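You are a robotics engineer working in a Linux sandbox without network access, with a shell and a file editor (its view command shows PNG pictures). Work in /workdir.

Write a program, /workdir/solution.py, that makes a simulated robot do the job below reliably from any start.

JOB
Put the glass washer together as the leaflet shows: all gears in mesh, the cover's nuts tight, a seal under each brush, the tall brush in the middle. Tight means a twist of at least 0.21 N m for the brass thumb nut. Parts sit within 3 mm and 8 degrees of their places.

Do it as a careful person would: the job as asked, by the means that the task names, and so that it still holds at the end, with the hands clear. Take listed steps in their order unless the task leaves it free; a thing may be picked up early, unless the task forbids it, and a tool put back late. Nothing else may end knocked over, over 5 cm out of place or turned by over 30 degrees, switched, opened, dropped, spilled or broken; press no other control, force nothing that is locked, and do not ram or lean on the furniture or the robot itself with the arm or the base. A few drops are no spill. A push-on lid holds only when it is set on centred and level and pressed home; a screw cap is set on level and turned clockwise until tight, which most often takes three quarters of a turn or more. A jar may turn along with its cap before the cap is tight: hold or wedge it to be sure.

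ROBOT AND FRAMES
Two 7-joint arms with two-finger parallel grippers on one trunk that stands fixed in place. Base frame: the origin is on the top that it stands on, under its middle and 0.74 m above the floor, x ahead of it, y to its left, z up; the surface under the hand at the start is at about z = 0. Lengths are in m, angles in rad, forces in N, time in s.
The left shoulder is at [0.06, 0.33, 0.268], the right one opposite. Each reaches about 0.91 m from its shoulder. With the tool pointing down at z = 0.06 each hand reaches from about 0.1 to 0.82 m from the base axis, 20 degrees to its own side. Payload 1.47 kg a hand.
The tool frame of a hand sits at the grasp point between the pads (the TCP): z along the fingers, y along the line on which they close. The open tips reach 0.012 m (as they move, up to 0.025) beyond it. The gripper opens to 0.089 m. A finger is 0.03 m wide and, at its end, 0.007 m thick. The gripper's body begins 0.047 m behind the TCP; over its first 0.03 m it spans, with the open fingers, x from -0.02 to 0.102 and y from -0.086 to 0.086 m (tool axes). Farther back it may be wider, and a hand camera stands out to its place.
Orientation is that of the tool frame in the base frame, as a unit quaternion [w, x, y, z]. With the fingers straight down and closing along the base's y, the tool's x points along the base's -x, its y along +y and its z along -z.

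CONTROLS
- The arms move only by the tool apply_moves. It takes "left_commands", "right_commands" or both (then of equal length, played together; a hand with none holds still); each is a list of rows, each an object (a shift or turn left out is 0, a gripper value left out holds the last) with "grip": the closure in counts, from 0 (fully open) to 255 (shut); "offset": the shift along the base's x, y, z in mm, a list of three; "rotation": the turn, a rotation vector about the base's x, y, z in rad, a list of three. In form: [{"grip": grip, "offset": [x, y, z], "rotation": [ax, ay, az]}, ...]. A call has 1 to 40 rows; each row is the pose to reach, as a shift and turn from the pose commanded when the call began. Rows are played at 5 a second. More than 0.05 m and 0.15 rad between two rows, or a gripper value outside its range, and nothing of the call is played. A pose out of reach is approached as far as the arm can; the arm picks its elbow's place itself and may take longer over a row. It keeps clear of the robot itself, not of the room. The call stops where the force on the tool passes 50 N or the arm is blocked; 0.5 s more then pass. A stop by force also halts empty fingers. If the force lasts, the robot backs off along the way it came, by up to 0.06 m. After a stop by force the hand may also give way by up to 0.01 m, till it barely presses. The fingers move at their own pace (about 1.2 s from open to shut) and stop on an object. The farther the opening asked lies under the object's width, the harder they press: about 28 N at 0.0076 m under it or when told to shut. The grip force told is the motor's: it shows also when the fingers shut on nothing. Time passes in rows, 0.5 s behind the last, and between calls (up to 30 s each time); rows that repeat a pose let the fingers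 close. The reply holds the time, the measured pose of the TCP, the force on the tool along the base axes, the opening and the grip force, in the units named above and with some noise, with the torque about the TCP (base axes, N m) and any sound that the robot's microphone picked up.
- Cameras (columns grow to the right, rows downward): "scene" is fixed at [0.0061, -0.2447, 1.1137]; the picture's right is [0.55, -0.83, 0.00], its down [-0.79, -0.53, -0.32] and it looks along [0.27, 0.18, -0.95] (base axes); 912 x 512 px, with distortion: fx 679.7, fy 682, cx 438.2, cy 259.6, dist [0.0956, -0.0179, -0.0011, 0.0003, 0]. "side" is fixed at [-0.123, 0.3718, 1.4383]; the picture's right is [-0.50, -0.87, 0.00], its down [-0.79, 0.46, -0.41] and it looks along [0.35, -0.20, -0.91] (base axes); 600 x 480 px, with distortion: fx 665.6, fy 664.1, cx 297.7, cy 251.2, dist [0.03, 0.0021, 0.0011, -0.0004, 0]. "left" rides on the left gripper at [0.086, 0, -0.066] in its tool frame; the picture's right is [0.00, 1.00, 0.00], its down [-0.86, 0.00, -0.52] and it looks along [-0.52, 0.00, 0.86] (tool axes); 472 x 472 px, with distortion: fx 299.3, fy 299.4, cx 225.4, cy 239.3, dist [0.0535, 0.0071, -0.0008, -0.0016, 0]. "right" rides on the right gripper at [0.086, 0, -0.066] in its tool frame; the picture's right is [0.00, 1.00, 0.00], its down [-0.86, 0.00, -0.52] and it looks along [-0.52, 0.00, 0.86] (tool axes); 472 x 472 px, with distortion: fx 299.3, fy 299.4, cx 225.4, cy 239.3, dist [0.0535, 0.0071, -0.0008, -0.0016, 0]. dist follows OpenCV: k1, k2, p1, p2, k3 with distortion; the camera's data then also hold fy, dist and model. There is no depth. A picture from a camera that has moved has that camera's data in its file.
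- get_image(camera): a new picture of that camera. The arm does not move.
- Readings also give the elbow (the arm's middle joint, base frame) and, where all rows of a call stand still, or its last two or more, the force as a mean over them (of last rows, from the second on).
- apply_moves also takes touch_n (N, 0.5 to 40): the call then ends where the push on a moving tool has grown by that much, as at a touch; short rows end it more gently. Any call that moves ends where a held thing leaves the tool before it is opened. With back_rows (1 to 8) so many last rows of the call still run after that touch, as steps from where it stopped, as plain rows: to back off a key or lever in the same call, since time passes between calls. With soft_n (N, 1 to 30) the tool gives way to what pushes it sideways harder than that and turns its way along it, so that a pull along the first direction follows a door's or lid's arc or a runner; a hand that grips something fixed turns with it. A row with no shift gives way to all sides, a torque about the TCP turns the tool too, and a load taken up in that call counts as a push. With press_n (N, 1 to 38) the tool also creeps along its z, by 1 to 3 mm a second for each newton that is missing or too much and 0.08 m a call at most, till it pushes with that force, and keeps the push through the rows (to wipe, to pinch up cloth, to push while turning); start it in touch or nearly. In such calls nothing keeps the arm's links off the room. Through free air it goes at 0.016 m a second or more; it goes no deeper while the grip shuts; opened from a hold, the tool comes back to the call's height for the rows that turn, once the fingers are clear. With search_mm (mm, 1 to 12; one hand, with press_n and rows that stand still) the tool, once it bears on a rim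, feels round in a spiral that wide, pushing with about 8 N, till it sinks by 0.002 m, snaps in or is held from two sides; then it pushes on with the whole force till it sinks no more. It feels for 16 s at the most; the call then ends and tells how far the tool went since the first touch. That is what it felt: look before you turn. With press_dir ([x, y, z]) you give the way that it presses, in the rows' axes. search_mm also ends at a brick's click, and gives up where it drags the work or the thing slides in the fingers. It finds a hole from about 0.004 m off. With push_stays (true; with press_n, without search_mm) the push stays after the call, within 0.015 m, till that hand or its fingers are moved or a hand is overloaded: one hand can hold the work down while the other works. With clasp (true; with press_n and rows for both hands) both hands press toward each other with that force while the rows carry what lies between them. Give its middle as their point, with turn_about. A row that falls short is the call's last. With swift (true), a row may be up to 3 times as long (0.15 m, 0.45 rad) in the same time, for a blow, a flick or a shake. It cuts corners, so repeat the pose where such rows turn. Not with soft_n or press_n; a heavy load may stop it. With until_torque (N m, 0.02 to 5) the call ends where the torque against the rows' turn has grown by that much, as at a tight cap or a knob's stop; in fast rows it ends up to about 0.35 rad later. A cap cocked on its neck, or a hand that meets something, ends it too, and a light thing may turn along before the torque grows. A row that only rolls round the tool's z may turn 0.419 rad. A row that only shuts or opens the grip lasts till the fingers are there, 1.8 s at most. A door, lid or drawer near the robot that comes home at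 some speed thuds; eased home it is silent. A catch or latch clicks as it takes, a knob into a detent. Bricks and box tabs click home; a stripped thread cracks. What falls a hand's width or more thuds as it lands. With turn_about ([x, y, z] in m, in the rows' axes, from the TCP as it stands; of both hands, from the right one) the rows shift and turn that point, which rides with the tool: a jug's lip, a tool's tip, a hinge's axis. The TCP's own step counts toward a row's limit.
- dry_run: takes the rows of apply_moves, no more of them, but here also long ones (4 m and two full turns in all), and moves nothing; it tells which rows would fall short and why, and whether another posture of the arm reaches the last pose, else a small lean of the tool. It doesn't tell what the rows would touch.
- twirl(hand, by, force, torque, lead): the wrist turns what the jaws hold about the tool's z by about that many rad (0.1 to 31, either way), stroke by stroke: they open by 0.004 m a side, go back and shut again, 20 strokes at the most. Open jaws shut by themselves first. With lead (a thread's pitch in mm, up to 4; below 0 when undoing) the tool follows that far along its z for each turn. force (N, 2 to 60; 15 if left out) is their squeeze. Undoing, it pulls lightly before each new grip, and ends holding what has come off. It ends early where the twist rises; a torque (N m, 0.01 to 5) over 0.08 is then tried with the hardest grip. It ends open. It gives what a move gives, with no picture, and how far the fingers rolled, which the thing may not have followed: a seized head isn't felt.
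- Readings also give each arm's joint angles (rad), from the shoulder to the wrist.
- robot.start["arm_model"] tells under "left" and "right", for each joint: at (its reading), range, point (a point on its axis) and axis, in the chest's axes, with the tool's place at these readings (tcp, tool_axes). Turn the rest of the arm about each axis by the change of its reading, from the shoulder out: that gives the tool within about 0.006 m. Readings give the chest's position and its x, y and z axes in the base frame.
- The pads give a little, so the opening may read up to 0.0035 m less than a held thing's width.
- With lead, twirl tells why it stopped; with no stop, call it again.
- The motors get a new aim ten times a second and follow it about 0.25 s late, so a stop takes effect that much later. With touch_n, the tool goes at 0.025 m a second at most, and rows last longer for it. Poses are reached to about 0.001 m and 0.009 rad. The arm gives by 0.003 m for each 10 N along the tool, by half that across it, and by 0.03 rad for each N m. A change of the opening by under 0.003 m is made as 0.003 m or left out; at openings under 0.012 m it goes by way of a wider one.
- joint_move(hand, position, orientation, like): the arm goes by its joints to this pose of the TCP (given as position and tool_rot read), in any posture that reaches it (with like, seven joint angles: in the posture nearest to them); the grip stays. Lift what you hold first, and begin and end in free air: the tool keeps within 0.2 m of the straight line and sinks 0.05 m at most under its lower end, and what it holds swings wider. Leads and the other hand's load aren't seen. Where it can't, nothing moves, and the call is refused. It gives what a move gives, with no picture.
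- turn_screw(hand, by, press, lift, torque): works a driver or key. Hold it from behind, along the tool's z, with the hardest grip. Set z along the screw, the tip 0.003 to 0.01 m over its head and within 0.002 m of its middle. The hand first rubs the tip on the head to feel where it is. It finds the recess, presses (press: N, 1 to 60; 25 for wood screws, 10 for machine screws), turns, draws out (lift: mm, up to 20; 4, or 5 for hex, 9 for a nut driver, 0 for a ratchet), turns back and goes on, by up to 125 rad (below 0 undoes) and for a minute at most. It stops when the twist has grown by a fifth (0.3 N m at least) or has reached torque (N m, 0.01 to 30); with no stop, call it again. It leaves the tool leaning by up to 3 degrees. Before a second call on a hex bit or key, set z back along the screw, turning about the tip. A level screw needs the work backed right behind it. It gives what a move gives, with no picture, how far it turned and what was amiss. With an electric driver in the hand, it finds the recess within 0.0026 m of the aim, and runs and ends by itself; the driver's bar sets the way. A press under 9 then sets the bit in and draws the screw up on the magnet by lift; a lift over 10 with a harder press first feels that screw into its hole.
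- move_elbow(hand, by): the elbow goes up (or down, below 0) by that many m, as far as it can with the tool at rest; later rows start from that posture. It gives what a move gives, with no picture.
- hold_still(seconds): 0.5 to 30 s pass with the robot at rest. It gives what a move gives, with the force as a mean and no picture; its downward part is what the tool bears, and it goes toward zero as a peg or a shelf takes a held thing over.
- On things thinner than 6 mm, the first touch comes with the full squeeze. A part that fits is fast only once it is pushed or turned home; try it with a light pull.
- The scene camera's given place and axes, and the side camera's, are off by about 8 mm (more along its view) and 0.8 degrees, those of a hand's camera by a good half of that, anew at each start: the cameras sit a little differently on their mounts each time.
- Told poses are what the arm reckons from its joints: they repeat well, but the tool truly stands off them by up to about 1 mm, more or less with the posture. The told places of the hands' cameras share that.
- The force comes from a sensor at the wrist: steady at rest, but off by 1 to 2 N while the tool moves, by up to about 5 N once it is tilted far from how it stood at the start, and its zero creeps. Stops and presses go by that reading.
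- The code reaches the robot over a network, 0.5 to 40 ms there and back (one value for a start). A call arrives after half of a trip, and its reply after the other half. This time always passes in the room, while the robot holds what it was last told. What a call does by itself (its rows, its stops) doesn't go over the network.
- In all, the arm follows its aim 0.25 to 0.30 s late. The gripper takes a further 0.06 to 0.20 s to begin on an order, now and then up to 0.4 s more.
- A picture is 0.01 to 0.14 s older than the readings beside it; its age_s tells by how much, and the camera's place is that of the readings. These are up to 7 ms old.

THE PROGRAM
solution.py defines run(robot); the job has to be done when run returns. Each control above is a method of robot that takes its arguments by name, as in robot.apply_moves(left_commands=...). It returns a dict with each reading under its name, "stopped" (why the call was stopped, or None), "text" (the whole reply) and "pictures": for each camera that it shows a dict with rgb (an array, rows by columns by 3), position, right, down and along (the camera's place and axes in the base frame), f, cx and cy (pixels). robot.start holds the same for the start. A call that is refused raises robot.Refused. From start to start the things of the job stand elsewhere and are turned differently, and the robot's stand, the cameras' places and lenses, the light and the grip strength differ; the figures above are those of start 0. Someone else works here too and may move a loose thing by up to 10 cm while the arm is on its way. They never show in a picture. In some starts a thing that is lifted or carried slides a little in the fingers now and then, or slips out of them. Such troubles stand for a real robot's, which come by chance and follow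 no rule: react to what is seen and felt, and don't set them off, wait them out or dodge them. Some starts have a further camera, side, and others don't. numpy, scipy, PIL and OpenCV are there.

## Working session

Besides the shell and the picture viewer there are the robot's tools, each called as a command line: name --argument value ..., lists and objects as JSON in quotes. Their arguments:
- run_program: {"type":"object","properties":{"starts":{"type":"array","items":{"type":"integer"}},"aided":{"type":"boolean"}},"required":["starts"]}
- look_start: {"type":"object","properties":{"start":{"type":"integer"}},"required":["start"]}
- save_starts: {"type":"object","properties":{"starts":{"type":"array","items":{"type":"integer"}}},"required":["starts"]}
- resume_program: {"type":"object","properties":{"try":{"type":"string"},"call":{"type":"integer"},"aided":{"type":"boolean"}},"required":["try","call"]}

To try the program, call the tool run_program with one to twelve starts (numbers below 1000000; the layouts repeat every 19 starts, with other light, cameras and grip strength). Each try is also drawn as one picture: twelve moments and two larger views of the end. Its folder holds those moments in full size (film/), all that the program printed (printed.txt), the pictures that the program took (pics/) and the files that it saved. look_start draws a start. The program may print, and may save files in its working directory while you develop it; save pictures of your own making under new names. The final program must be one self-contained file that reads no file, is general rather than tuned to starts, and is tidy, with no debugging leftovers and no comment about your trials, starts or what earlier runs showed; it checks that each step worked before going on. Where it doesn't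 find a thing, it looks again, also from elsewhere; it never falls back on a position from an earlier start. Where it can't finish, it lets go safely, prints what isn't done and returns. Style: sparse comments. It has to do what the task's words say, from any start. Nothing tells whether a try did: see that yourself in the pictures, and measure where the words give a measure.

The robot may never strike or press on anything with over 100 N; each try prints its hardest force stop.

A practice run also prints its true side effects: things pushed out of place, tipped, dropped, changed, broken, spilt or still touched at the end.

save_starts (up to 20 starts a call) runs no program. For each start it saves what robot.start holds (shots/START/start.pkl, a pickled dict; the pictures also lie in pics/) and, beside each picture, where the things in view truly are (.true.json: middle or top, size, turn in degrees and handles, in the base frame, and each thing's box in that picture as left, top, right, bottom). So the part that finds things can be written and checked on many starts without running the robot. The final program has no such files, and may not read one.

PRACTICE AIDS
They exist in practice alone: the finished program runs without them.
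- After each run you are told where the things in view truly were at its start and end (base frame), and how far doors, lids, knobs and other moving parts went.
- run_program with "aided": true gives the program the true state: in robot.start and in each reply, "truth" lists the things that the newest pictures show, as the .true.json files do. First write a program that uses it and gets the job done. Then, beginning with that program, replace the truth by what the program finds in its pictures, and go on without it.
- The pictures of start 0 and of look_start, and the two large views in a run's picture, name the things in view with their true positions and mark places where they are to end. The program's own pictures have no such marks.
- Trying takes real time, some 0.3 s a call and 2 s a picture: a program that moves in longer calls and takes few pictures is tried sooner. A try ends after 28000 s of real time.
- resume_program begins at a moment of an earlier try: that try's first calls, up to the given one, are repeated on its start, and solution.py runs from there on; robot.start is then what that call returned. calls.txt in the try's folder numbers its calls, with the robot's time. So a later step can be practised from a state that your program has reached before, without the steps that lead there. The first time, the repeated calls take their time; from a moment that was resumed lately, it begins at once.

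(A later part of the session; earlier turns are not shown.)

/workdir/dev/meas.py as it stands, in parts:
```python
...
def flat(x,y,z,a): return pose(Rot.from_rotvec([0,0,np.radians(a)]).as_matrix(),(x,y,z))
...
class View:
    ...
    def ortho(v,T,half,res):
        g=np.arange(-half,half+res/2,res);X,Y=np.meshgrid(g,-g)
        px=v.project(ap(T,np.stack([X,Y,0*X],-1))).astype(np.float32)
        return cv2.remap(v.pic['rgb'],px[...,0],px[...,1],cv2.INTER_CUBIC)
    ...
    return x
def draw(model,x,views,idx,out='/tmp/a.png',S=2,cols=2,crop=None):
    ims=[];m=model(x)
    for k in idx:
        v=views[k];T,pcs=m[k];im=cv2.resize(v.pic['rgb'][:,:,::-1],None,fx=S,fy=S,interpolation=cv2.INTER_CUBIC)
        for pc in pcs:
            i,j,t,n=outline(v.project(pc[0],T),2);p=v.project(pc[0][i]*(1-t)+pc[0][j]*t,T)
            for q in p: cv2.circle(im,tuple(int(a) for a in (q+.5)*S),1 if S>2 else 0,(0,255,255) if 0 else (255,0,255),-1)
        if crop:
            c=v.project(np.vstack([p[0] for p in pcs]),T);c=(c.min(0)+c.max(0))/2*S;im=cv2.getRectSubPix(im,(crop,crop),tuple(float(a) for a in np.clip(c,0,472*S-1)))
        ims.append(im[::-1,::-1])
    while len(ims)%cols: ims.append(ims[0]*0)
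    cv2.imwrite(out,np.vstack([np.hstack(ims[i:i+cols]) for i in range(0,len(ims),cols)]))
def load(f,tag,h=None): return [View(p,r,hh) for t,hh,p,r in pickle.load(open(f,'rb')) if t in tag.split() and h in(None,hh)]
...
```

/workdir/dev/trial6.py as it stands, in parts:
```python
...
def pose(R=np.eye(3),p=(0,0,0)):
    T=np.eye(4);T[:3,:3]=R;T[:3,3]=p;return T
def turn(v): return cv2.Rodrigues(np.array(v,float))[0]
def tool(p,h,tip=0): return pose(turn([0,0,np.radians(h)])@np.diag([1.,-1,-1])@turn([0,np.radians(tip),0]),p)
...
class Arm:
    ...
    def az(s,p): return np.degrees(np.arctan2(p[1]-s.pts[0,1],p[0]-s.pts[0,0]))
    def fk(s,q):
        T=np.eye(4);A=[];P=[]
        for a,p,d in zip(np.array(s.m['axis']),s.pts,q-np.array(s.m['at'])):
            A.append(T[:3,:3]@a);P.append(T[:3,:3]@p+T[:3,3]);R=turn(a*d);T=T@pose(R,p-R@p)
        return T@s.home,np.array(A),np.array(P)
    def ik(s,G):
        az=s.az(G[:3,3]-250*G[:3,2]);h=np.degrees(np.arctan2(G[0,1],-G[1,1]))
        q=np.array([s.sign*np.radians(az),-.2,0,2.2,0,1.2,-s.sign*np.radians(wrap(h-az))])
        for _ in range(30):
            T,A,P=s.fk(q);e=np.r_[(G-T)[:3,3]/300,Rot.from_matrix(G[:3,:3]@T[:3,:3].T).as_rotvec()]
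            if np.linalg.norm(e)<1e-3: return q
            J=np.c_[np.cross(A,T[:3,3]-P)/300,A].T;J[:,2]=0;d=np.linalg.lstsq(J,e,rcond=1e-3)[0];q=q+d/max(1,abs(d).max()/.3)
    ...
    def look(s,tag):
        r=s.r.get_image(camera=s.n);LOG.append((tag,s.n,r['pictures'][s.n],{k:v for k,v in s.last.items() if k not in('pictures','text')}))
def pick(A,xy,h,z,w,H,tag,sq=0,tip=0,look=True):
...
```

run_program --starts '[3,4,5,6,7,8,9,10,11,14,15,16]' --aided true

```text
start 3: the program crashed; ended at 15 s after 11 calls; force stops 0; side effects: none; picture: runs/009_start3/film.png
truly, at the start (base frame, m): glass washer base middle [0.321, 0.128, 0.044], turned -160.0 degrees; gear cover middle [0.398, 0.428, 0.016], turned -91.0 degrees; orange drive pinion middle [0.389, -0.27, 0.013], turned -85.0 degrees; white brush gear middle [0.284, -0.092, 0.048], turned -85.0 degrees; shaft seal middle [0.442, -0.062, 0.01], turned -85.0 degrees; short brush middle [0.154, 0.519, 0.055], turned -20.0 degrees; white brush gear middle [0.292, -0.185, 0.048], turned -85.0 degrees; shaft seal middle [0.447, -0.117, 0.01], turned -85.0 degrees; short brush middle [0.238, 0.43, 0.06], turned -91.0 degrees; white brush gear middle [0.252, -0.383, 0.043], turned -102.0 degrees; shaft seal middle [0.451, -0.172, 0.01], turned -85.0 degrees; short brush middle [0.237, 0.338, 0.06], turned -91.0 degrees; white brush gear middle [0.374, -0.085, 0.048], turned -85.0 degrees; shaft seal middle [0.455, -0.227, 0.01], turned -85.0 degrees; short brush middle [0.513, -0.067, 0.06], turned -85.0 degrees; white brush gear middle [0.381, -0.177, 0.048], turned -85.0 degrees
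truly, at the end (base frame, m): glass washer base middle [0.321, 0.128, 0.044], turned -160.0 degrees; gear cover middle [0.398, 0.428, 0.016], turned -91.0 degrees; orange drive pinion middle [0.389, -0.27, 0.013], turned -85.0 degrees; white brush gear middle [0.284, -0.092, 0.048], turned -85.0 degrees; shaft seal middle [0.442, -0.062, 0.01], turned -85.0 degrees; white brush gear middle [0.292, -0.185, 0.048], turned -85.0 degrees; shaft seal middle [0.447, -0.117, 0.01], turned -85.0 degrees; short brush middle [0.238, 0.43, 0.06], turned -91.0 degrees; white brush gear middle [0.252, -0.383, 0.043], turned -102.0 degrees; shaft seal middle [0.451, -0.172, 0.01], turned -85.0 degrees; short brush middle [0.237, 0.338, 0.06], turned -91.0 degrees; white brush gear middle [0.374, -0.085, 0.048], turned -85.0 degrees; shaft seal middle [0.455, -0.227, 0.01], turned -85.0 degrees; short brush middle [0.513, -0.067, 0.06], turned -85.0 degrees; white brush gear middle [0.381, -0.177, 0.048], turned -85.0 degrees; shaft seal middle [0.46, -0.282, 0.01], turned -85.0 degrees
[ 349.9 -330.2  300. ]  jm 2.1s [ 28.8 154.  -76.6] [-638.09   11.31 2851.07] dq 2.18 stopped (right hand): the arm was blocked (forearm on something outside); the commanded pose is now the measured one
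Traceback (most recent call last):
  File "solution.py", line 67, in run
    az*=A.sign;A.jm(tool([*(A.pts[0,:2]+r*u(az)),300],az,25))
               ~~~~^^^^^^^^^^^^^^^^^^^^^^^^^^^^^^^^^^^^^^^^^^
  File "solution.py", line 39, in jm
    if r['stopped']: raise Exception(r['stopped'])
                     ^^^^^^^^^^^^^^^^^^^^^^^^^^^^^
Exception: stopped (right hand): the arm was blocked (forearm on something outside); the commanded pose is now the measured one

start 4: the program ran to its end; ended at 71 s after 55 calls; force stops 0; side effects: none; picture: runs/009_start4/film.png
truly, at the start (base frame, m): glass washer base middle [0.308, 0.003, 0.044], turned -178.0 degrees; gear cover middle [0.364, 0.276, 0.016], turned -89.0 degrees; orange drive pinion middle [0.267, -0.439, 0.013], turned -91.0 degrees; white brush gear middle [0.179, -0.251, 0.048], turned -91.0 degrees; shaft seal middle [0.34, -0.236, 0.01], turned -91.0 degrees; short brush middle [0.186, 0.397, 0.06], turned 175.0 degrees; white brush gear middle [0.178, -0.344, 0.048], turned -91.0 degrees; shaft seal middle [0.339, -0.291, 0.01], turned -91.0 degrees; short brush middle [0.204, 0.273, 0.06], turned -89.0 degrees; shaft seal middle [0.338, -0.346, 0.01], turned -91.0 degrees; short brush middle [0.206, 0.181, 0.06], turned -89.0 degrees; white brush gear middle [0.269, -0.253, 0.048], turned -91.0 degrees; shaft seal middle [0.338, -0.401, 0.01], turned -91.0 degrees; short brush middle [0.409, -0.247, 0.06], turned -91.0 degrees; white brush gear middle [0.268, -0.346, 0.048], turned -91.0 degrees; shaft seal middle [0.337, -0.456, 0.01], turned -91.0 degrees
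truly, at the end (base frame, m): glass washer base middle [0.308, 0.003, 0.044], turned -178.0 degrees; gear cover middle [0.364, 0.276, 0.016], turned -89.0 degrees; orange drive pinion middle [0.267, -0.439, 0.013], turned -91.0 degrees; white brush gear middle [0.179, -0.251, 0.048], turned -91.0 degrees; shaft seal middle [0.34, -0.236, 0.01], turned -91.0 degrees; short brush middle [0.186, 0.397, 0.06], turned 175.0 degrees; white brush gear middle [0.178, -0.344, 0.048], turned -91.0 degrees; shaft seal middle [0.339, -0.291, 0.01], turned -91.0 degrees; short brush middle [0.204, 0.273, 0.06], turned -89.0 degrees; white brush gear middle [0.168, -0.446, 0.048], turned -23.0 degrees; shaft seal middle [0.338, -0.346, 0.01], turned -91.0 degrees; short brush middle [0.206, 0.181, 0.06], turned -89.0 degrees; white brush gear middle [0.269, -0.253, 0.048], turned -91.0 degrees; shaft seal middle [0.338, -0.401, 0.01], turned -91.0 degrees; short brush middle [0.409, -0.247, 0.06], turned -91.0 degrees; white brush gear middle [0.268, -0.346, 0.048], turned -91.0 degrees
r 42.8 near 118 [0.2 0.8 0.2][-0.12 -1.98 -0.01] [ 178.2 -343.2  150.2] gap 40.5 0.0 F [0.1 0.2 0. ] [-0.03  0.03  0.  ] q3 0.0  
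l 67.5 near 142 [ 0.  -0.6  0.4][ 3.92 -7.47 -0.48] [186.  396.4 190.4] gap 40.5 0.0 F [0.1 0.  0.1] [-0.01  0.04  0.02] q3 -0.003

start 5: the program crashed; ended at 69 s after 49 calls; force stops 0; side effects: pressed on wall left end with the arm or base; picture: runs/009_start5/film.png
truly, at the start (base frame, m): glass washer base middle [0.28, -0.069, 0.044], turned 15.0 degrees; gear cover middle [0.419, 0.213, 0.016], turned -89.0 degrees; orange drive pinion middle [0.371, -0.463, 0.013], turned -83.0 degrees; white brush gear middle [0.259, -0.288, 0.048], turned -83.0 degrees; shaft seal middle [0.416, -0.253, 0.01], turned -83.0 degrees; short brush middle [0.12, 0.211, 0.055], turned 5.0 degrees; white brush gear middle [0.27, -0.381, 0.048], turned -83.0 degrees; shaft seal middle [0.423, -0.307, 0.01], turned -83.0 degrees; short brush middle [0.259, 0.211, 0.06], turned -89.0 degrees; white brush gear middle [0.156, -0.517, 0.043], turned -168.0 degrees; shaft seal middle [0.429, -0.362, 0.01], turned -83.0 degrees; short brush middle [0.26, 0.119, 0.06], turned -89.0 degrees; white brush gear middle [0.349, -0.278, 0.048], turned -83.0 degrees; shaft seal middle [0.436, -0.417, 0.01], turned -83.0 degrees; short brush middle [0.487, -0.254, 0.06], turned -83.0 degrees; white brush gear middle [0.36, -0.37, 0.048], turned -83.0 degrees
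truly, at the end (base frame, m): glass washer base middle [0.28, -0.069, 0.044], turned 15.0 degrees; gear cover middle [0.419, 0.213, 0.016], turned -89.0 degrees; orange drive pinion middle [0.371, -0.463, 0.013], turned -83.0 degrees; white brush gear middle [0.259, -0.288, 0.048], turned -83.0 degrees; shaft seal middle [0.416, -0.253, 0.01], turned -83.0 degrees; white brush gear middle [0.27, -0.381, 0.048], turned -83.0 degrees; shaft seal middle [0.423, -0.307, 0.01], turned -83.0 degrees; short brush middle [0.259, 0.211, 0.06], turned -89.0 degrees; white brush gear middle [0.156, -0.517, 0.043], turned -168.0 degrees; shaft seal middle [0.429, -0.362, 0.01], turned -83.0 degrees; short brush middle [0.26, 0.119, 0.06], turned -89.0 degrees; white brush gear middle [0.349, -0.278, 0.048], turned -83.0 degrees; shaft seal middle [0.436, -0.417, 0.01], turned -83.0 degrees; short brush middle [0.487, -0.254, 0.06], turned -83.0 degrees; white brush gear middle [0.36, -0.37, 0.048], turned -83.0 degrees; shaft seal middle [0.442, -0.471, 0.01], turned -83.0 degrees
r 42.9 near 210 [ 0.1  0.7 -0.1][4.83 4.07 4.46] [ 156.1 -516.3  149.9] gap 39.5 0.1 F [ 0.  -0.3  0.2] [ 0.05  0.   -0.01] q3 -0.033  
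[120. 211. 230.]  jm 3.4s [ 13.2 -21.9   9.3] [ -40.14   28.44 -183.33] dq 0.21 stopped (left hand): the arm was blocked (forearm on something outside); the commanded pose is now the measured one
Traceback (most recent call last):
  File "solution.py", line 79, in run
    A.jm(tool([*p,230],A.az(p),tip));A.go([*p,150 if A is R else 190],gap=40,hold=2,tag='near %d'%r);A.look('near')
    ~~~~^^^^^^^^^^^^^^^^^^^^^^^^^^^^
  File "solution.py", line 39, in jm
    if r['stopped']: raise Exception(r['stopped'])
                     ^^^^^^^^^^^^^^^^^^^^^^^^^^^^^
Exception: stopped (left hand): the arm was blocked (forearm on something outside); the commanded pose is now the measured one

start 6: the program crashed; ended at 22 s after 16 calls; force stops 0; side effects: none; picture: runs/009_start6/film.png
truly, at the start (base frame, m): glass washer base middle [0.292, 0.15, 0.044], turned -88.0 degrees; gear cover middle [0.391, 0.464, 0.016], turned -88.0 degrees; orange drive pinion middle [0.327, -0.236, 0.013], turned -90.0 degrees; white brush gear middle [0.237, -0.05, 0.048], turned -90.0 degrees; shaft seal middle [0.396, -0.032, 0.01], turned -90.0 degrees; short brush middle [0.212, 0.587, 0.06], turned -5.0 degrees; white brush gear middle [0.237, -0.143, 0.048], turned -90.0 degrees; shaft seal middle [0.397, -0.087, 0.01], turned -90.0 degrees; short brush middle [0.231, 0.459, 0.06], turned -88.0 degrees; white brush gear middle [0.237, -0.236, 0.048], turned -90.0 degrees; shaft seal middle [0.397, -0.142, 0.01], turned -90.0 degrees; short brush middle [0.234, 0.368, 0.06], turned -88.0 degrees; white brush gear middle [0.327, -0.05, 0.048], turned -90.0 degrees; shaft seal middle [0.397, -0.197, 0.01], turned -90.0 degrees; short brush middle [0.466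, -0.042, 0.06], turned -90.0 degrees; white brush gear middle [0.327, -0.143, 0.048], turned -90.0 degrees
truly, at the end (base frame, m): glass washer base middle [0.292, 0.15, 0.044], turned -88.0 degrees; gear cover middle [0.391, 0.464, 0.016], turned -88.0 degrees; orange drive pinion middle [0.327, -0.236, 0.013], turned -90.0 degrees; white brush gear middle [0.237, -0.05, 0.048], turned -90.0 degrees; shaft seal middle [0.396, -0.032, 0.01], turned -90.0 degrees; short brush middle [0.212, 0.587, 0.06], turned -5.0 degrees; white brush gear middle [0.237, -0.143, 0.048], turned -90.0 degrees; shaft seal middle [0.397, -0.087, 0.01], turned -90.0 degrees; short brush middle [0.231, 0.459, 0.06], turned -88.0 degrees; white brush gear middle [0.237, -0.236, 0.048], turned -90.0 degrees; shaft seal middle [0.397, -0.142, 0.01], turned -90.0 degrees; short brush middle [0.234, 0.368, 0.06], turned -88.0 degrees; white brush gear middle [0.327, -0.05, 0.048], turned -90.0 degrees; shaft seal middle [0.397, -0.197, 0.01], turned -90.0 degrees; short brush middle [0.466, -0.042, 0.06], turned -90.0 degrees; white brush gear middle [0.327, -0.143, 0.048], turned -90.0 degrees
[ 266.83 -156.45  300.  ]  jm 2.6s [  44.57 -105.15    0.6 ] [  -7.77   -5.76 -443.39] dq 0.50 stopped (right hand): the arm was blocked (forearm on something outside); the commanded pose is now the measured one
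Traceback (most recent call last):
  File "solution.py", line 67, in run
    az*=A.sign;A.jm(tool([*(A.pts[0,:2]+r*u(az)),300],az,25))
               ~~~~^^^^^^^^^^^^^^^^^^^^^^^^^^^^^^^^^^^^^^^^^^
  File "solution.py", line 39, in jm
    if r['stopped']: raise Exception(r['stopped'])
                     ^^^^^^^^^^^^^^^^^^^^^^^^^^^^^
Exception: stopped (right hand): the arm was blocked (forearm on something outside); the commanded pose is now the measured one

start 7: the program crashed; ended at 15 s after 10 calls; force stops 0; side effects: none; picture: runs/009_start7/film.png
truly, at the start (base frame, m): glass washer base middle [0.389, 0.051, 0.044], turned 0.0 degrees; gear cover middle [0.399, 0.37, 0.016], turned -87.0 degrees; orange drive pinion middle [0.378, -0.329, 0.013], turned -87.0 degrees; white brush gear middle [0.279, -0.148, 0.048], turned -87.0 degrees; shaft seal middle [0.438, -0.123, 0.01], turned -87.0 degrees; short brush middle [0.156, 0.38, 0.055], turned -102.0 degrees; white brush gear middle [0.284, -0.241, 0.048], turned -87.0 degrees; shaft seal middle [0.441, -0.178, 0.01], turned -87.0 degrees; short brush middle [0.239, 0.362, 0.06], turned -87.0 degrees; white brush gear middle [0.172, -0.398, 0.043], turned 70.0 degrees; shaft seal middle [0.444, -0.233, 0.01], turned -87.0 degrees; short brush middle [0.244, 0.27, 0.06], turned -87.0 degrees; white brush gear middle [0.369, -0.143, 0.048], turned -87.0 degrees; shaft seal middle [0.446, -0.288, 0.01], turned -87.0 degrees; short brush middle [0.509, -0.13, 0.06], turned -87.0 degrees; white brush gear middle [0.374, -0.236, 0.048], turned -87.0 degrees
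truly, at the end (base frame, m): glass washer base middle [0.389, 0.051, 0.044], turned 0.0 degrees; gear cover middle [0.399, 0.37, 0.016], turned -87.0 degrees; orange drive pinion middle [0.378, -0.329, 0.013], turned -87.0 degrees; white brush gear middle [0.279, -0.148, 0.048], turned -87.0 degrees; shaft seal middle [0.438, -0.123, 0.01], turned -87.0 degrees; short brush middle [0.156, 0.38, 0.055], turned -102.0 degrees; white brush gear middle [0.284, -0.241, 0.048], turned -87.0 degrees; shaft seal middle [0.441, -0.178, 0.01], turned -87.0 degrees; short brush middle [0.239, 0.362, 0.06], turned -87.0 degrees; white brush gear middle [0.172, -0.398, 0.043], turned 70.0 degrees; shaft seal middle [0.444, -0.233, 0.01], turned -87.0 degrees; short brush middle [0.244, 0.27, 0.06], turned -87.0 degrees; white brush gear middle [0.369, -0.143, 0.048], turned -87.0 degrees; shaft seal middle [0.446, -0.288, 0.01], turned -87.0 degrees; short brush middle [0.509, -0.13, 0.06], turned -87.0 degrees; white brush gear middle [0.374, -0.236, 0.048], turned -87.0 degrees
r 14.8  [67.5  1.3  1.5][-2.01 -4.    2.  ] [ 447.5 -329.1  216.5] gap 88.7 0.1 F [0.1 0.  0. ] [ 0.    0.01 -0.01] q3 -1.098  the arm was blocked (forearm on something outside); the com {'the right forearm leant on something, up to 111 N': '', 'hardest press of base, trunk or arm so far': '85 N', 'stops so far': 1, 'stopped in row 5 (right hand)': 'the arm was blocked (forearm on something outside); the commanded pose is now the measured one'}
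Traceback (most recent call last):
  File "solution.py", line 65, in run
    A.go([min(A.p[0],380),A.p[1],215])
    ~~~~^^^^^^^^^^^^^^^^^^^^^^^^^^^^^^
  File "solution.py", line 51, in go
    return s.rows([(s.p+(p-s.p)*min(k,n)/n,turn(w*min(k,n)/n)@s.R) for k in range(1,n+1+hold)],**kw)
           ~~~~~~^^^^^^^^^^^^^^^^^^^^^^^^^^^^^^^^^^^^^^^^^^^^^^^^^^^^^^^^^^^^^^^^^^^^^^^^^^^^^^^^^^^
  File "solution.py", line 46, in rows
    if 'blocked' in (r['stopped'] or ''): raise Exception(r['stopped'])
                                          ^^^^^^^^^^^^^^^^^^^^^^^^^^^^^
Exception: stopped in row 5 (right hand): the arm was blocked (forearm on something outside); the commanded pose is now the measured one

start 8: the program ran to its end; ended at 73 s after 55 calls; force stops 0; side effects: none; picture: runs/009_start8/film.png
truly, at the start (base frame, m): glass washer base middle [0.292, 0.034, 0.044], turned -16.0 degrees; gear cover middle [0.4, 0.325, 0.016], turned -91.0 degrees; orange drive pinion middle [0.355, -0.383, 0.013], turned -87.0 degrees; white brush gear middle [0.254, -0.203, 0.048], turned -87.0 degrees; shaft seal middle [0.412, -0.177, 0.01], turned -87.0 degrees; short brush middle [0.213, 0.439, 0.06], turned 94.0 degrees; white brush gear middle [0.259, -0.296, 0.048], turned -87.0 degrees; shaft seal middle [0.416, -0.231, 0.01], turned -87.0 degrees; short brush middle [0.24, 0.328, 0.06], turned -91.0 degrees; white brush gear middle [0.265, -0.389, 0.048], turned -87.0 degrees; shaft seal middle [0.419, -0.286, 0.01], turned -87.0 degrees; short brush middle [0.238, 0.236, 0.06], turned -91.0 degrees; white brush gear middle [0.344, -0.198, 0.048], turned -87.0 degrees; shaft seal middle [0.422, -0.341, 0.01], turned -87.0 degrees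; short brush middle [0.483, -0.182, 0.06], turned -87.0 degrees; white brush gear middle [0.349, -0.29, 0.048], turned -87.0 degrees
truly, at the end (base frame, m): glass washer base middle [0.292, 0.034, 0.044], turned -16.0 degrees; gear cover middle [0.4, 0.325, 0.016], turned -91.0 degrees; orange drive pinion middle [0.355, -0.383, 0.013], turned -87.0 degrees; white brush gear middle [0.254, -0.203, 0.048], turned -87.0 degrees; shaft seal middle [0.412, -0.177, 0.01], turned -87.0 degrees; short brush middle [0.213, 0.439, 0.06], turned 94.0 degrees; white brush gear middle [0.259, -0.296, 0.048], turned -87.0 degrees; shaft seal middle [0.416, -0.231, 0.01], turned -87.0 degrees; short brush middle [0.24, 0.328, 0.06], turned -91.0 degrees; white brush gear middle [0.265, -0.389, 0.048], turned -87.0 degrees; shaft seal middle [0.419, -0.286, 0.01], turned -87.0 degrees; short brush middle [0.238, 0.236, 0.06], turned -91.0 degrees; white brush gear middle [0.344, -0.198, 0.048], turned -87.0 degrees; shaft seal middle [0.422, -0.341, 0.01], turned -87.0 degrees; short brush middle [0.483, -0.182, 0.06], turned -87.0 degrees; white brush gear middle [0.349, -0.29, 0.048], turned -87.0 degrees
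r 44.1 near 231 [-0.4 -0.5 -0.4][ 1.92  0.57 -0.  ] [ 253.6 -203.5  149.6] gap 40.4 0.1 F [-0.1 -0.1 -0.2] [ 0.01 -0.02  0.  ] q3 0.014  
l 69.4 near 187 [-0.7 -0.3 -0.2][ 3.53  1.13 -2.39] [212.3 438.7 189.8] gap 39.6 0.1 F [ 0.1  0.1 -0.2] [-0.01  0.02  0.  ] q3 -0.026

start 9: the program crashed; ended at 23 s after 16 calls; force stops 0; side effects: none; picture: runs/009_start9/film.png
truly, at the start (base frame, m): glass washer base middle [0.274, 0.153, 0.044], turned 177.0 degrees; gear cover middle [0.415, 0.419, 0.016], turned -90.0 degrees; orange drive pinion middle [0.327, -0.272, 0.013], turned -89.0 degrees; white brush gear middle [0.235, -0.087, 0.048], turned -89.0 degrees; shaft seal middle [0.395, -0.068, 0.01], turned -89.0 degrees; short brush middle [0.113, 0.445, 0.055], turned -137.0 degrees; white brush gear middle [0.236, -0.18, 0.048], turned -89.0 degrees; shaft seal middle [0.395, -0.123, 0.01], turned -89.0 degrees; short brush middle [0.255, 0.419, 0.06], turned -90.0 degrees; white brush gear middle [0.227, -0.385, 0.043], turned -106.0 degrees; shaft seal middle [0.396, -0.178, 0.01], turned -89.0 degrees; short brush middle [0.255, 0.327, 0.06], turned -90.0 degrees; white brush gear middle [0.325, -0.086, 0.048], turned -89.0 degrees; shaft seal middle [0.397, -0.233, 0.01], turned -89.0 degrees; short brush middle [0.465, -0.077, 0.06], turned -89.0 degrees; white brush gear middle [0.326, -0.179, 0.048], turned -89.0 degrees
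truly, at the end (base frame, m): glass washer base middle [0.274, 0.153, 0.044], turned 177.0 degrees; gear cover middle [0.415, 0.419, 0.016], turned -90.0 degrees; orange drive pinion middle [0.327, -0.272, 0.013], turned -89.0 degrees; white brush gear middle [0.235, -0.087, 0.048], turned -89.0 degrees; shaft seal middle [0.395, -0.068, 0.01], turned -89.0 degrees; white brush gear middle [0.236, -0.18, 0.048], turned -89.0 degrees; shaft seal middle [0.395, -0.123, 0.01], turned -89.0 degrees; short brush middle [0.255, 0.419, 0.06], turned -90.0 degrees; white brush gear middle [0.227, -0.385, 0.043], turned -106.0 degrees; shaft seal middle [0.396, -0.178, 0.01], turned -89.0 degrees; short brush middle [0.255, 0.327, 0.06], turned -90.0 degrees; white brush gear middle [0.325, -0.086, 0.048], turned -89.0 degrees; shaft seal middle [0.397, -0.233, 0.01], turned -89.0 degrees; short brush middle [0.465, -0.077, 0.06], turned -89.0 degrees; white brush gear middle [0.326, -0.179, 0.048], turned -89.0 degrees; shaft seal middle [0.397, -0.288, 0.01], turned -89.0 degrees
[ 266.83 -156.45  300.  ]  jm 2.8s [ 23.97 -40.75   1.2 ] [ -10.65   -7.45 -183.23] dq 0.24 stopped (right hand): the arm was blocked (forearm on something outside); the commanded pose is now the measured one
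Traceback (most recent call last):
  File "solution.py", line 67, in run
    az*=A.sign;A.jm(tool([*(A.pts[0,:2]+r*u(az)),300],az,25))
               ~~~~^^^^^^^^^^^^^^^^^^^^^^^^^^^^^^^^^^^^^^^^^^
  File "solution.py", line 39, in jm
    if r['stopped']: raise Exception(r['stopped'])
                     ^^^^^^^^^^^^^^^^^^^^^^^^^^^^^
Exception: stopped (right hand): the arm was blocked (forearm on something outside); the commanded pose is now the measured one

start 10: the program ran to its end; ended at 70 s after 55 calls; force stops 0; side effects: none; picture: runs/009_start10/film.png
truly, at the start (base frame, m): glass washer base middle [0.243, 0.067, 0.044], turned 21.0 degrees; gear cover middle [0.366, 0.371, 0.016], turned -90.0 degrees; orange drive pinion middle [0.279, -0.326, 0.013], turned -91.0 degrees; white brush gear middle [0.192, -0.139, 0.048], turned -91.0 degrees; shaft seal middle [0.352, -0.124, 0.01], turned -91.0 degrees; short brush middle [0.221, 0.499, 0.06], turned 98.0 degrees; white brush gear middle [0.19, -0.232, 0.048], turned -91.0 degrees; shaft seal middle [0.351, -0.179, 0.01], turned -91.0 degrees; short brush middle [0.206, 0.371, 0.06], turned -90.0 degrees; white brush gear middle [0.189, -0.325, 0.048], turned -91.0 degrees; shaft seal middle [0.35, -0.234, 0.01], turned -91.0 degrees; short brush middle [0.206, 0.279, 0.06], turned -90.0 degrees; white brush gear middle [0.282, -0.14, 0.048], turned -91.0 degrees; shaft seal middle [0.35, -0.289, 0.01], turned -91.0 degrees; short brush middle [0.422, -0.135, 0.06], turned -91.0 degrees; white brush gear middle [0.28, -0.233, 0.048], turned -91.0 degrees
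truly, at the end (base frame, m): glass washer base middle [0.243, 0.067, 0.044], turned 21.0 degrees; gear cover middle [0.366, 0.371, 0.016], turned -90.0 degrees; orange drive pinion middle [0.279, -0.326, 0.013], turned -91.0 degrees; white brush gear middle [0.192, -0.139, 0.048], turned -91.0 degrees; shaft seal middle [0.352, -0.124, 0.01], turned -91.0 degrees; short brush middle [0.221, 0.499, 0.06], turned 98.0 degrees; white brush gear middle [0.19, -0.232, 0.048], turned -91.0 degrees; shaft seal middle [0.351, -0.179, 0.01], turned -91.0 degrees; short brush middle [0.206, 0.371, 0.06], turned -90.0 degrees; white brush gear middle [0.189, -0.325, 0.048], turned -91.0 degrees; shaft seal middle [0.35, -0.234, 0.01], turned -91.0 degrees; short brush middle [0.206, 0.279, 0.06], turned -90.0 degrees; white brush gear middle [0.282, -0.14, 0.048], turned -91.0 degrees; shaft seal middle [0.35, -0.289, 0.01], turned -91.0 degrees; short brush middle [0.422, -0.135, 0.06], turned -91.0 degrees; white brush gear middle [0.28, -0.233, 0.048], turned -91.0 degrees
r 42.3 near 129 [0.3 0.  0. ][-2.02  1.94  0.26] [ 189.3 -325.   150. ] gap 40.0 0.0 F [-0.5  0.1 -0.3] [-0.01 -0.07  0.  ] q3 -0.002  
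l 66.8 near 151 [-0.1 -0.4 -0.1][ 3.65  2.51 -0.55] [205.9 370.6 189.9] gap 40.0 0.0 F [-0.6 -0.6 -0.1] [ 0.1  -0.08 -0.02] q3 -0.003

start 11: the program ran to its end; ended at 74 s after 55 calls; force stops 0; side effects: none; picture: runs/009_start11/film.png
truly, at the start (base frame, m): glass washer base middle [0.366, 0.013, 0.044], turned -90.0 degrees; gear cover middle [0.398, 0.358, 0.016], turned -81.0 degrees; orange drive pinion middle [0.327, -0.374, 0.013], turned -89.0 degrees; white brush gear middle [0.232, -0.191, 0.048], turned -89.0 degrees; shaft seal middle [0.392, -0.17, 0.01], turned -89.0 degrees; short brush middle [0.204, 0.399, 0.06], turned -157.0 degrees; white brush gear middle [0.235, -0.284, 0.048], turned -89.0 degrees; shaft seal middle [0.393, -0.225, 0.01], turned -89.0 degrees; short brush middle [0.24, 0.333, 0.06], turned -81.0 degrees; white brush gear middle [0.221, -0.476, 0.043], turned 134.0 degrees; shaft seal middle [0.395, -0.28, 0.01], turned -89.0 degrees; short brush middle [0.254, 0.242, 0.06], turned -81.0 degrees; white brush gear middle [0.322, -0.188, 0.048], turned -89.0 degrees; shaft seal middle [0.396, -0.335, 0.01], turned -89.0 degrees; short brush middle [0.462, -0.178, 0.06], turned -89.0 degrees; white brush gear middle [0.325, -0.281, 0.048], turned -89.0 degrees
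truly, at the end (base frame, m): glass washer base middle [0.366, 0.013, 0.044], turned -90.0 degrees; gear cover middle [0.398, 0.358, 0.016], turned -81.0 degrees; orange drive pinion middle [0.327, -0.374, 0.013], turned -89.0 degrees; white brush gear middle [0.232, -0.191, 0.048], turned -89.0 degrees; shaft seal middle [0.392, -0.17, 0.01], turned -89.0 degrees; short brush middle [0.204, 0.399, 0.06], turned -157.0 degrees; white brush gear middle [0.235, -0.284, 0.048], turned -89.0 degrees; shaft seal middle [0.393, -0.225, 0.01], turned -89.0 degrees; short brush middle [0.24, 0.333, 0.06], turned -81.0 degrees; white brush gear middle [0.221, -0.476, 0.043], turned 134.0 degrees; shaft seal middle [0.395, -0.28, 0.01], turned -89.0 degrees; short brush middle [0.254, 0.242, 0.06], turned -81.0 degrees; white brush gear middle [0.322, -0.188, 0.048], turned -89.0 degrees; shaft seal middle [0.396, -0.335, 0.01], turned -89.0 degrees; short brush middle [0.462, -0.178, 0.06], turned -89.0 degrees; white brush gear middle [0.325, -0.281, 0.048], turned -89.0 degrees
r 43.5 near 217 [-0.2  0.   0. ][0. 0. 0.] [ 220.8 -476.   150. ] gap 40.8 0.1 F [ 0.4 -0.1 -0.2] [0.02 0.06 0.01] q3 0.003  
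l 69.9 near 159 [-0.5 -0.5 -0.5][-2.19 -0.5  -1.67] [203.5 398.5 189.5] gap 39.6 0.1 F [-0.4  0.   0.2] [-0.01 -0.07  0.  ] q3 -0.007

start 14: the program crashed; ended at 22 s after 16 calls; force stops 0; side effects: none; picture: runs/009_start14/film.png
truly, at the start (base frame, m): glass washer base middle [0.293, 0.147, 0.044], turned -91.0 degrees; gear cover middle [0.366, 0.478, 0.016], turned -90.0 degrees; orange drive pinion middle [0.28, -0.234, 0.013], turned -90.0 degrees; white brush gear middle [0.19, -0.048, 0.048], turned -90.0 degrees; shaft seal middle [0.35, -0.031, 0.01], turned -90.0 degrees; white brush gear middle [0.19, -0.141, 0.048], turned -90.0 degrees; shaft seal middle [0.35, -0.086, 0.01], turned -90.0 degrees; short brush middle [0.206, 0.478, 0.06], turned -90.0 degrees; white brush gear middle [0.19, -0.234, 0.048], turned -90.0 degrees; shaft seal middle [0.35, -0.141, 0.01], turned -90.0 degrees; short brush middle [0.206, 0.386, 0.06], turned -90.0 degrees; white brush gear middle [0.28, -0.048, 0.048], turned -90.0 degrees; shaft seal middle [0.35, -0.196, 0.01], turned -90.0 degrees; short brush middle [0.42, -0.041, 0.06], turned -90.0 degrees; white brush gear middle [0.28, -0.141, 0.048], turned -90.0 degrees; shaft seal middle [0.35, -0.251, 0.01], turned -90.0 degrees
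truly, at the end (base frame, m): glass washer base middle [0.293, 0.147, 0.044], turned -91.0 degrees; gear cover middle [0.366, 0.478, 0.016], turned -90.0 degrees; orange drive pinion middle [0.28, -0.234, 0.013], turned -90.0 degrees; white brush gear middle [0.19, -0.048, 0.048], turned -90.0 degrees; shaft seal middle [0.35, -0.031, 0.01], turned -90.0 degrees; white brush gear middle [0.19, -0.141, 0.048], turned -90.0 degrees; shaft seal middle [0.35, -0.086, 0.01], turned -90.0 degrees; short brush middle [0.206, 0.478, 0.06], turned -90.0 degrees; white brush gear middle [0.19, -0.234, 0.048], turned -90.0 degrees; shaft seal middle [0.35, -0.141, 0.01], turned -90.0 degrees; short brush middle [0.206, 0.386, 0.06], turned -90.0 degrees; white brush gear middle [0.28, -0.048, 0.048], turned -90.0 degrees; shaft seal middle [0.35, -0.196, 0.01], turned -90.0 degrees; short brush middle [0.42, -0.041, 0.06], turned -90.0 degrees; white brush gear middle [0.28, -0.141, 0.048], turned -90.0 degrees; shaft seal middle [0.35, -0.251, 0.01], turned -90.0 degrees
[ 266.83 -156.55  300.  ]  jm 2.5s [  44.47 -105.65    2.4 ] [ -11.79   -3.03 -439.83] dq 0.50 stopped (right hand): the arm was blocked (forearm on something outside); the commanded pose is now the measured one
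Traceback (most recent call last):
  File "solution.py", line 67, in run
    az*=A.sign;A.jm(tool([*(A.pts[0,:2]+r*u(az)),300],az,25))
               ~~~~^^^^^^^^^^^^^^^^^^^^^^^^^^^^^^^^^^^^^^^^^^
  File "solution.py", line 39, in jm
    if r['stopped']: raise Exception(r['stopped'])
                     ^^^^^^^^^^^^^^^^^^^^^^^^^^^^^
Exception: stopped (right hand): the arm was blocked (forearm on something outside); the commanded pose is now the measured one

start 15: the program ran to its end; ended at 71 s after 55 calls; force stops 0; side effects: none; picture: runs/009_start15/film.png
truly, at the start (base frame, m): glass washer base middle [0.233, 0.019, 0.044], turned -176.0 degrees; gear cover middle [0.36, 0.308, 0.016], turned -95.0 degrees; orange drive pinion middle [0.29, -0.371, 0.013], turned -86.0 degrees; white brush gear middle [0.189, -0.191, 0.048], turned -86.0 degrees; shaft seal middle [0.347, -0.163, 0.01], turned -86.0 degrees; short brush middle [0.165, 0.419, 0.06], turned 84.0 degrees; white brush gear middle [0.195, -0.284, 0.048], turned -86.0 degrees; shaft seal middle [0.351, -0.218, 0.01], turned -86.0 degrees; short brush middle [0.201, 0.322, 0.06], turned -95.0 degrees; white brush gear middle [0.138, -0.483, 0.043], turned -62.0 degrees; shaft seal middle [0.354, -0.273, 0.01], turned -86.0 degrees; short brush middle [0.193, 0.23, 0.06], turned -95.0 degrees; white brush gear middle [0.278, -0.185, 0.048], turned -86.0 degrees; shaft seal middle [0.358, -0.328, 0.01], turned -86.0 degrees; short brush middle [0.418, -0.169, 0.06], turned -86.0 degrees; white brush gear middle [0.284, -0.278, 0.048], turned -86.0 degrees
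truly, at the end (base frame, m): glass washer base middle [0.233, 0.019, 0.044], turned -176.0 degrees; gear cover middle [0.36, 0.308, 0.016], turned -95.0 degrees; orange drive pinion middle [0.29, -0.371, 0.013], turned -86.0 degrees; white brush gear middle [0.189, -0.191, 0.048], turned -86.0 degrees; shaft seal middle [0.347, -0.163, 0.01], turned -86.0 degrees; short brush middle [0.165, 0.419, 0.06], turned 84.0 degrees; white brush gear middle [0.195, -0.284, 0.048], turned -86.0 degrees; shaft seal middle [0.351, -0.218, 0.01], turned -86.0 degrees; short brush middle [0.201, 0.322, 0.06], turned -95.0 degrees; white brush gear middle [0.138, -0.483, 0.043], turned -62.0 degrees; shaft seal middle [0.354, -0.273, 0.01], turned -86.0 degrees; short brush middle [0.193, 0.23, 0.06], turned -95.0 degrees; white brush gear middle [0.278, -0.185, 0.048], turned -86.0 degrees; shaft seal middle [0.358, -0.328, 0.01], turned -86.0 degrees; short brush middle [0.418, -0.169, 0.06], turned -86.0 degrees; white brush gear middle [0.284, -0.278, 0.048], turned -86.0 degrees
r 42.1 near 171 [-0.1 -0.3  0.8][-4.33  0.02  3.04] [ 137.9 -483.3  150.8] gap 40.9 0.0 F [-0.1 -0.3  0.3] [0.03 0.   0.  ] q3 -0.037  
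l 67.2 near 137 [-0.6  0.1 -0.4][-0.68  1.86 -0.09] [164.4 419.1 189.6] gap 40.0 0.0 F [ 0.  -0.1 -0.1] [0. 0. 0.] q3 -0.026

start 16: the program crashed; ended at 66 s after 49 calls; force stops 0; side effects: none; picture: runs/009_start16/film.png
truly, at the start (base frame, m): glass washer base middle [0.34, -0.074, 0.044], turned -95.0 degrees; gear cover middle [0.415, 0.219, 0.016], turned -90.0 degrees; orange drive pinion middle [0.33, -0.484, 0.013], turned -90.0 degrees; white brush gear middle [0.24, -0.298, 0.048], turned -90.0 degrees; shaft seal middle [0.4, -0.281, 0.01], turned -90.0 degrees; short brush middle [0.09, 0.207, 0.055], turned 55.0 degrees; white brush gear middle [0.24, -0.391, 0.048], turned -90.0 degrees; shaft seal middle [0.4, -0.336, 0.01], turned -90.0 degrees; short brush middle [0.283, 0.283, 0.06], turned 93.0 degrees; white brush gear middle [0.221, -0.585, 0.043], turned -95.0 degrees; shaft seal middle [0.4, -0.391, 0.01], turned -90.0 degrees; short brush middle [0.255, 0.127, 0.06], turned -90.0 degrees; white brush gear middle [0.33, -0.298, 0.048], turned -90.0 degrees; shaft seal middle [0.4, -0.446, 0.01], turned -90.0 degrees; short brush middle [0.47, -0.291, 0.06], turned -90.0 degrees; white brush gear middle [0.33, -0.391, 0.048], turned -90.0 degrees
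truly, at the end (base frame, m): glass washer base middle [0.34, -0.074, 0.044], turned -95.0 degrees; gear cover middle [0.415, 0.219, 0.016], turned -90.0 degrees; orange drive pinion middle [0.33, -0.484, 0.013], turned -90.0 degrees; white brush gear middle [0.24, -0.298, 0.048], turned -90.0 degrees; shaft seal middle [0.4, -0.281, 0.01], turned -90.0 degrees; short brush middle [0.09, 0.207, 0.055], turned 55.0 degrees; white brush gear middle [0.24, -0.391, 0.048], turned -90.0 degrees; shaft seal middle [0.4, -0.336, 0.01], turned -90.0 degrees; short brush middle [0.283, 0.283, 0.06], turned 93.0 degrees; white brush gear middle [0.221, -0.585, 0.043], turned -95.0 degrees; shaft seal middle [0.4, -0.391, 0.01], turned -90.0 degrees; short brush middle [0.255, 0.127, 0.06], turned -90.0 degrees; white brush gear middle [0.33, -0.298, 0.048], turned -90.0 degrees; shaft seal middle [0.4, -0.446, 0.01], turned -90.0 degrees; short brush middle [0.47, -0.291, 0.06], turned -90.0 degrees; white brush gear middle [0.33, -0.391, 0.048], turned -90.0 degrees
r 42.6 near 301 [0.6 0.  0. ][-1.75  0.96 -0.  ] [ 221.6 -585.   150. ] gap 40.2 0.1 F [-0.3 -0.2 -0.1] [ 0.03 -0.05  0.  ] q3 -0.021  
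[ 90. 207. 230.]  jm 3.7s [ 15.5 -32.9  16.2] [ -44.38   41.24 -210.43] dq 0.28 stopped (left hand): the arm was blocked (forearm on something outside); the commanded pose is now the measured one
Traceback (most recent call last):
  File "solution.py", line 79, in run
    A.jm(tool([*p,230],A.az(p),tip));A.go([*p,150 if A is R else 190],gap=40,hold=2,tag='near %d'%r);A.look('near')
    ~~~~^^^^^^^^^^^^^^^^^^^^^^^^^^^^
  File "solution.py", line 39, in jm
    if r['stopped']: raise Exception(r['stopped'])
                     ^^^^^^^^^^^^^^^^^^^^^^^^^^^^^
Exception: stopped (left hand): the arm was blocked (forearm on something outside); the commanded pose is now the measured one
```

```bash
cd /workdir; ls -la --time-style=full-iso runs/009*/log.pkl | cut -c35-; df -h . | tail -1
```

```text
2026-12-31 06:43:59.220517299 +0000 runs/009_start10/log.pkl
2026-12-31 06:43:41.960516668 +0000 runs/009_start11/log.pkl
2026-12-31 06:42:16.310826343 +0000 runs/009_start14/log.pkl
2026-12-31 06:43:40.752516624 +0000 runs/009_start15/log.pkl
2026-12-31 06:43:11.508515555 +0000 runs/009_start16/log.pkl
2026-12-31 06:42:48.236457570 +0000 runs/009_start3/log.pkl
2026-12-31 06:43:40.476516614 +0000 runs/009_start4/log.pkl
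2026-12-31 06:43:16.968515754 +0000 runs/009_start5/log.pkl
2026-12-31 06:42:37.256514303 +0000 runs/009_start6/log.pkl
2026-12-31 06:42:06.102077531 +0000 runs/009_start7/log.pkl
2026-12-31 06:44:00.072517330 +0000 runs/009_start8/log.pkl
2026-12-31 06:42:57.668173278 +0000 runs/009_start9/log.pkl
/dev/vda        252G  2.0G   80G   3% /
```

```bash
cd /workdir && cat > /tmp/s.py <<'E'
import sys;sys.path.insert(0,'dev')
from trial6 import *
import meas
class Rb: pass
def arm(k,n):
    r=Rb();r.start=pickle.load(open(f'shots/{k}/start.pkl','rb'));return Arm(r,n)
def rep(k,A,q):
    T,a,P=A.fk(q);d=a[4]*np.sign(a[4]@(P[4]-P[3]));print(k,A.n,q,'elbow',P[3],'back',P[4]-342.5*d,'wrist',P[4],'ax4',a[3])
for k,n,p,tip,dp,dr in[(5,'left',(120,211,230),-15,(13.2,-21.9,9.3),(-40.14,28.44,-183.33)),(16,'left',(90,207,230),-15,(15.5,-32.9,16.2),(-44.38,41.24,-210.43)),(6,'right',(266.8,-156.5,300),25,(44.57,-105.15,.6),(-7.77,-5.76,-443.39)),(9,'right',(266.8,-156.5,300),25,(23.97,-40.75,1.2),(-10.65,-7.45,-183.23))]:
    A=arm(k,n);G=tool(p,A.az(p),tip);G=pose(turn(np.array(dr)/1000)@G[:3,:3],G[:3,3]+dp);rep(k,A,A.ik(G))
for k in range(19):
    A=arm(k,'right')
    if abs(A.q[2])>.85 or k in(4,5): rep(k,A,A.q)
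ims=[]
for k in(5,16,6,9,3,7,4,14):
    s=pickle.load(open(f'shots/{k}/start.pkl','rb'))['pictures']
    im=meas.View(s['scene']).ortho(meas.flat(300,0,0,-90),1000,2)[280:720,:1000,::-1].copy()
    for a in range(0,1000,50): im[::4,a]=(255,255,0) if a%250 else (0,0,255)
    cv2.putText(im,str(k),(5,25),0,1,(0,255,255),2);ims.append(im)
cv2.imwrite('/tmp/a.png',np.vstack([np.hstack(ims[i:i+2]) for i in range(0,8,2)]))
E
python3 /tmp/s.py
```

```text
5 left [ 1.1  -0.95 -0.    2.7  -0.    1.63 -0.19] elbow [-34.52 514.88 481.54] back [-28.3  502.64 557.79] wrist [125.09 202.49 497.07] ax4 [0.89 0.46 0.  ]
16 left [ 1.3  -0.94  0.    2.68 -0.01  1.64 -0.25] elbow [  4.78 528.88 482.44] back [  8.07 516.84 558.96] wrist [ 98.45 191.12 503.81] ax4 [ 0.96  0.27 -0.  ]
6 right [ 0.28 -1.22 -0.    2.8  -0.02  1.12  0.03] elbow [-186.41 -401.16  419.18] back [-185.39 -400.83  496.71] wrist [ 143.63 -305.82  491.93] ax4 [-0.28  0.96 -0.  ]
9 right [ 0.54 -1.19 -0.    2.79 -0.02  1.1   0.03] elbow [-156.07 -459.36  426.75] back [-153.9  -458.01  504.11] wrist [ 139.81 -282.23  492.71] ax4 [-0.51  0.86  0.  ]
0 right [ 1.26 -0.51 -1.    2.16 -0.44  1.3  -2.7 ] elbow [  65.39 -456.49  537.39] back [  96.7  -478.45  604.79] wrist [ 394.64 -337.1   512.25] ax4 [-0.28  0.87  0.41]
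3 right [ 1.44 -0.41 -0.89  2.15 -0.33  1.28 -2.44] elbow [  89.35 -420.5   550.36] back [ 121.49 -426.05  620.62] wrist [ 373.29 -215.88  521.94] ax4 [-0.54  0.79  0.31]
4 right [-0.99 -0.52  0.72  2.29  0.35  1.27  2.7 ] elbow [  28.24 -218.6   542.26] back [  59.05 -203.73  611.83] wrist [ 354.96 -343.34  510.59] ax4 [ 0.31  0.89 -0.33]
5 right [-1.13 -0.34  0.68  2.14  0.22  1.28  2.59] elbow [  64.47 -261.68  557.79] back [  92.09 -258.55  630.12] wrist [ 371.99 -428.93  530.43] ax4 [ 0.45  0.87 -0.21]
7 right [ 1.82 -0.63 -1.57  1.94 -0.67  1.27 -2.66] elbow [ 154.07 -484.34  504.52] back [ 192.08 -518.49  562.84] wrist [ 482.11 -366.21  462.79] ax4 [-0.21  0.78  0.59]
11 right [ 1.26 -0.61 -1.1   2.13 -0.55  1.35 -2.76] elbow [  59.49 -484.45  522.39] back [  87.9  -516.6   586.96] wrist [ 398.6  -393.68  511.76] ax4 [-0.21  0.84  0.51]
12 right [ 1.44 -0.44 -0.86  2.09 -0.34  1.36 -2.44] elbow [  86.81 -428.17  547.88] back [ 115.03 -437.93  619.37] wrist [ 371.33 -222.44  547.44] ax4 [-0.55  0.77  0.32]
```

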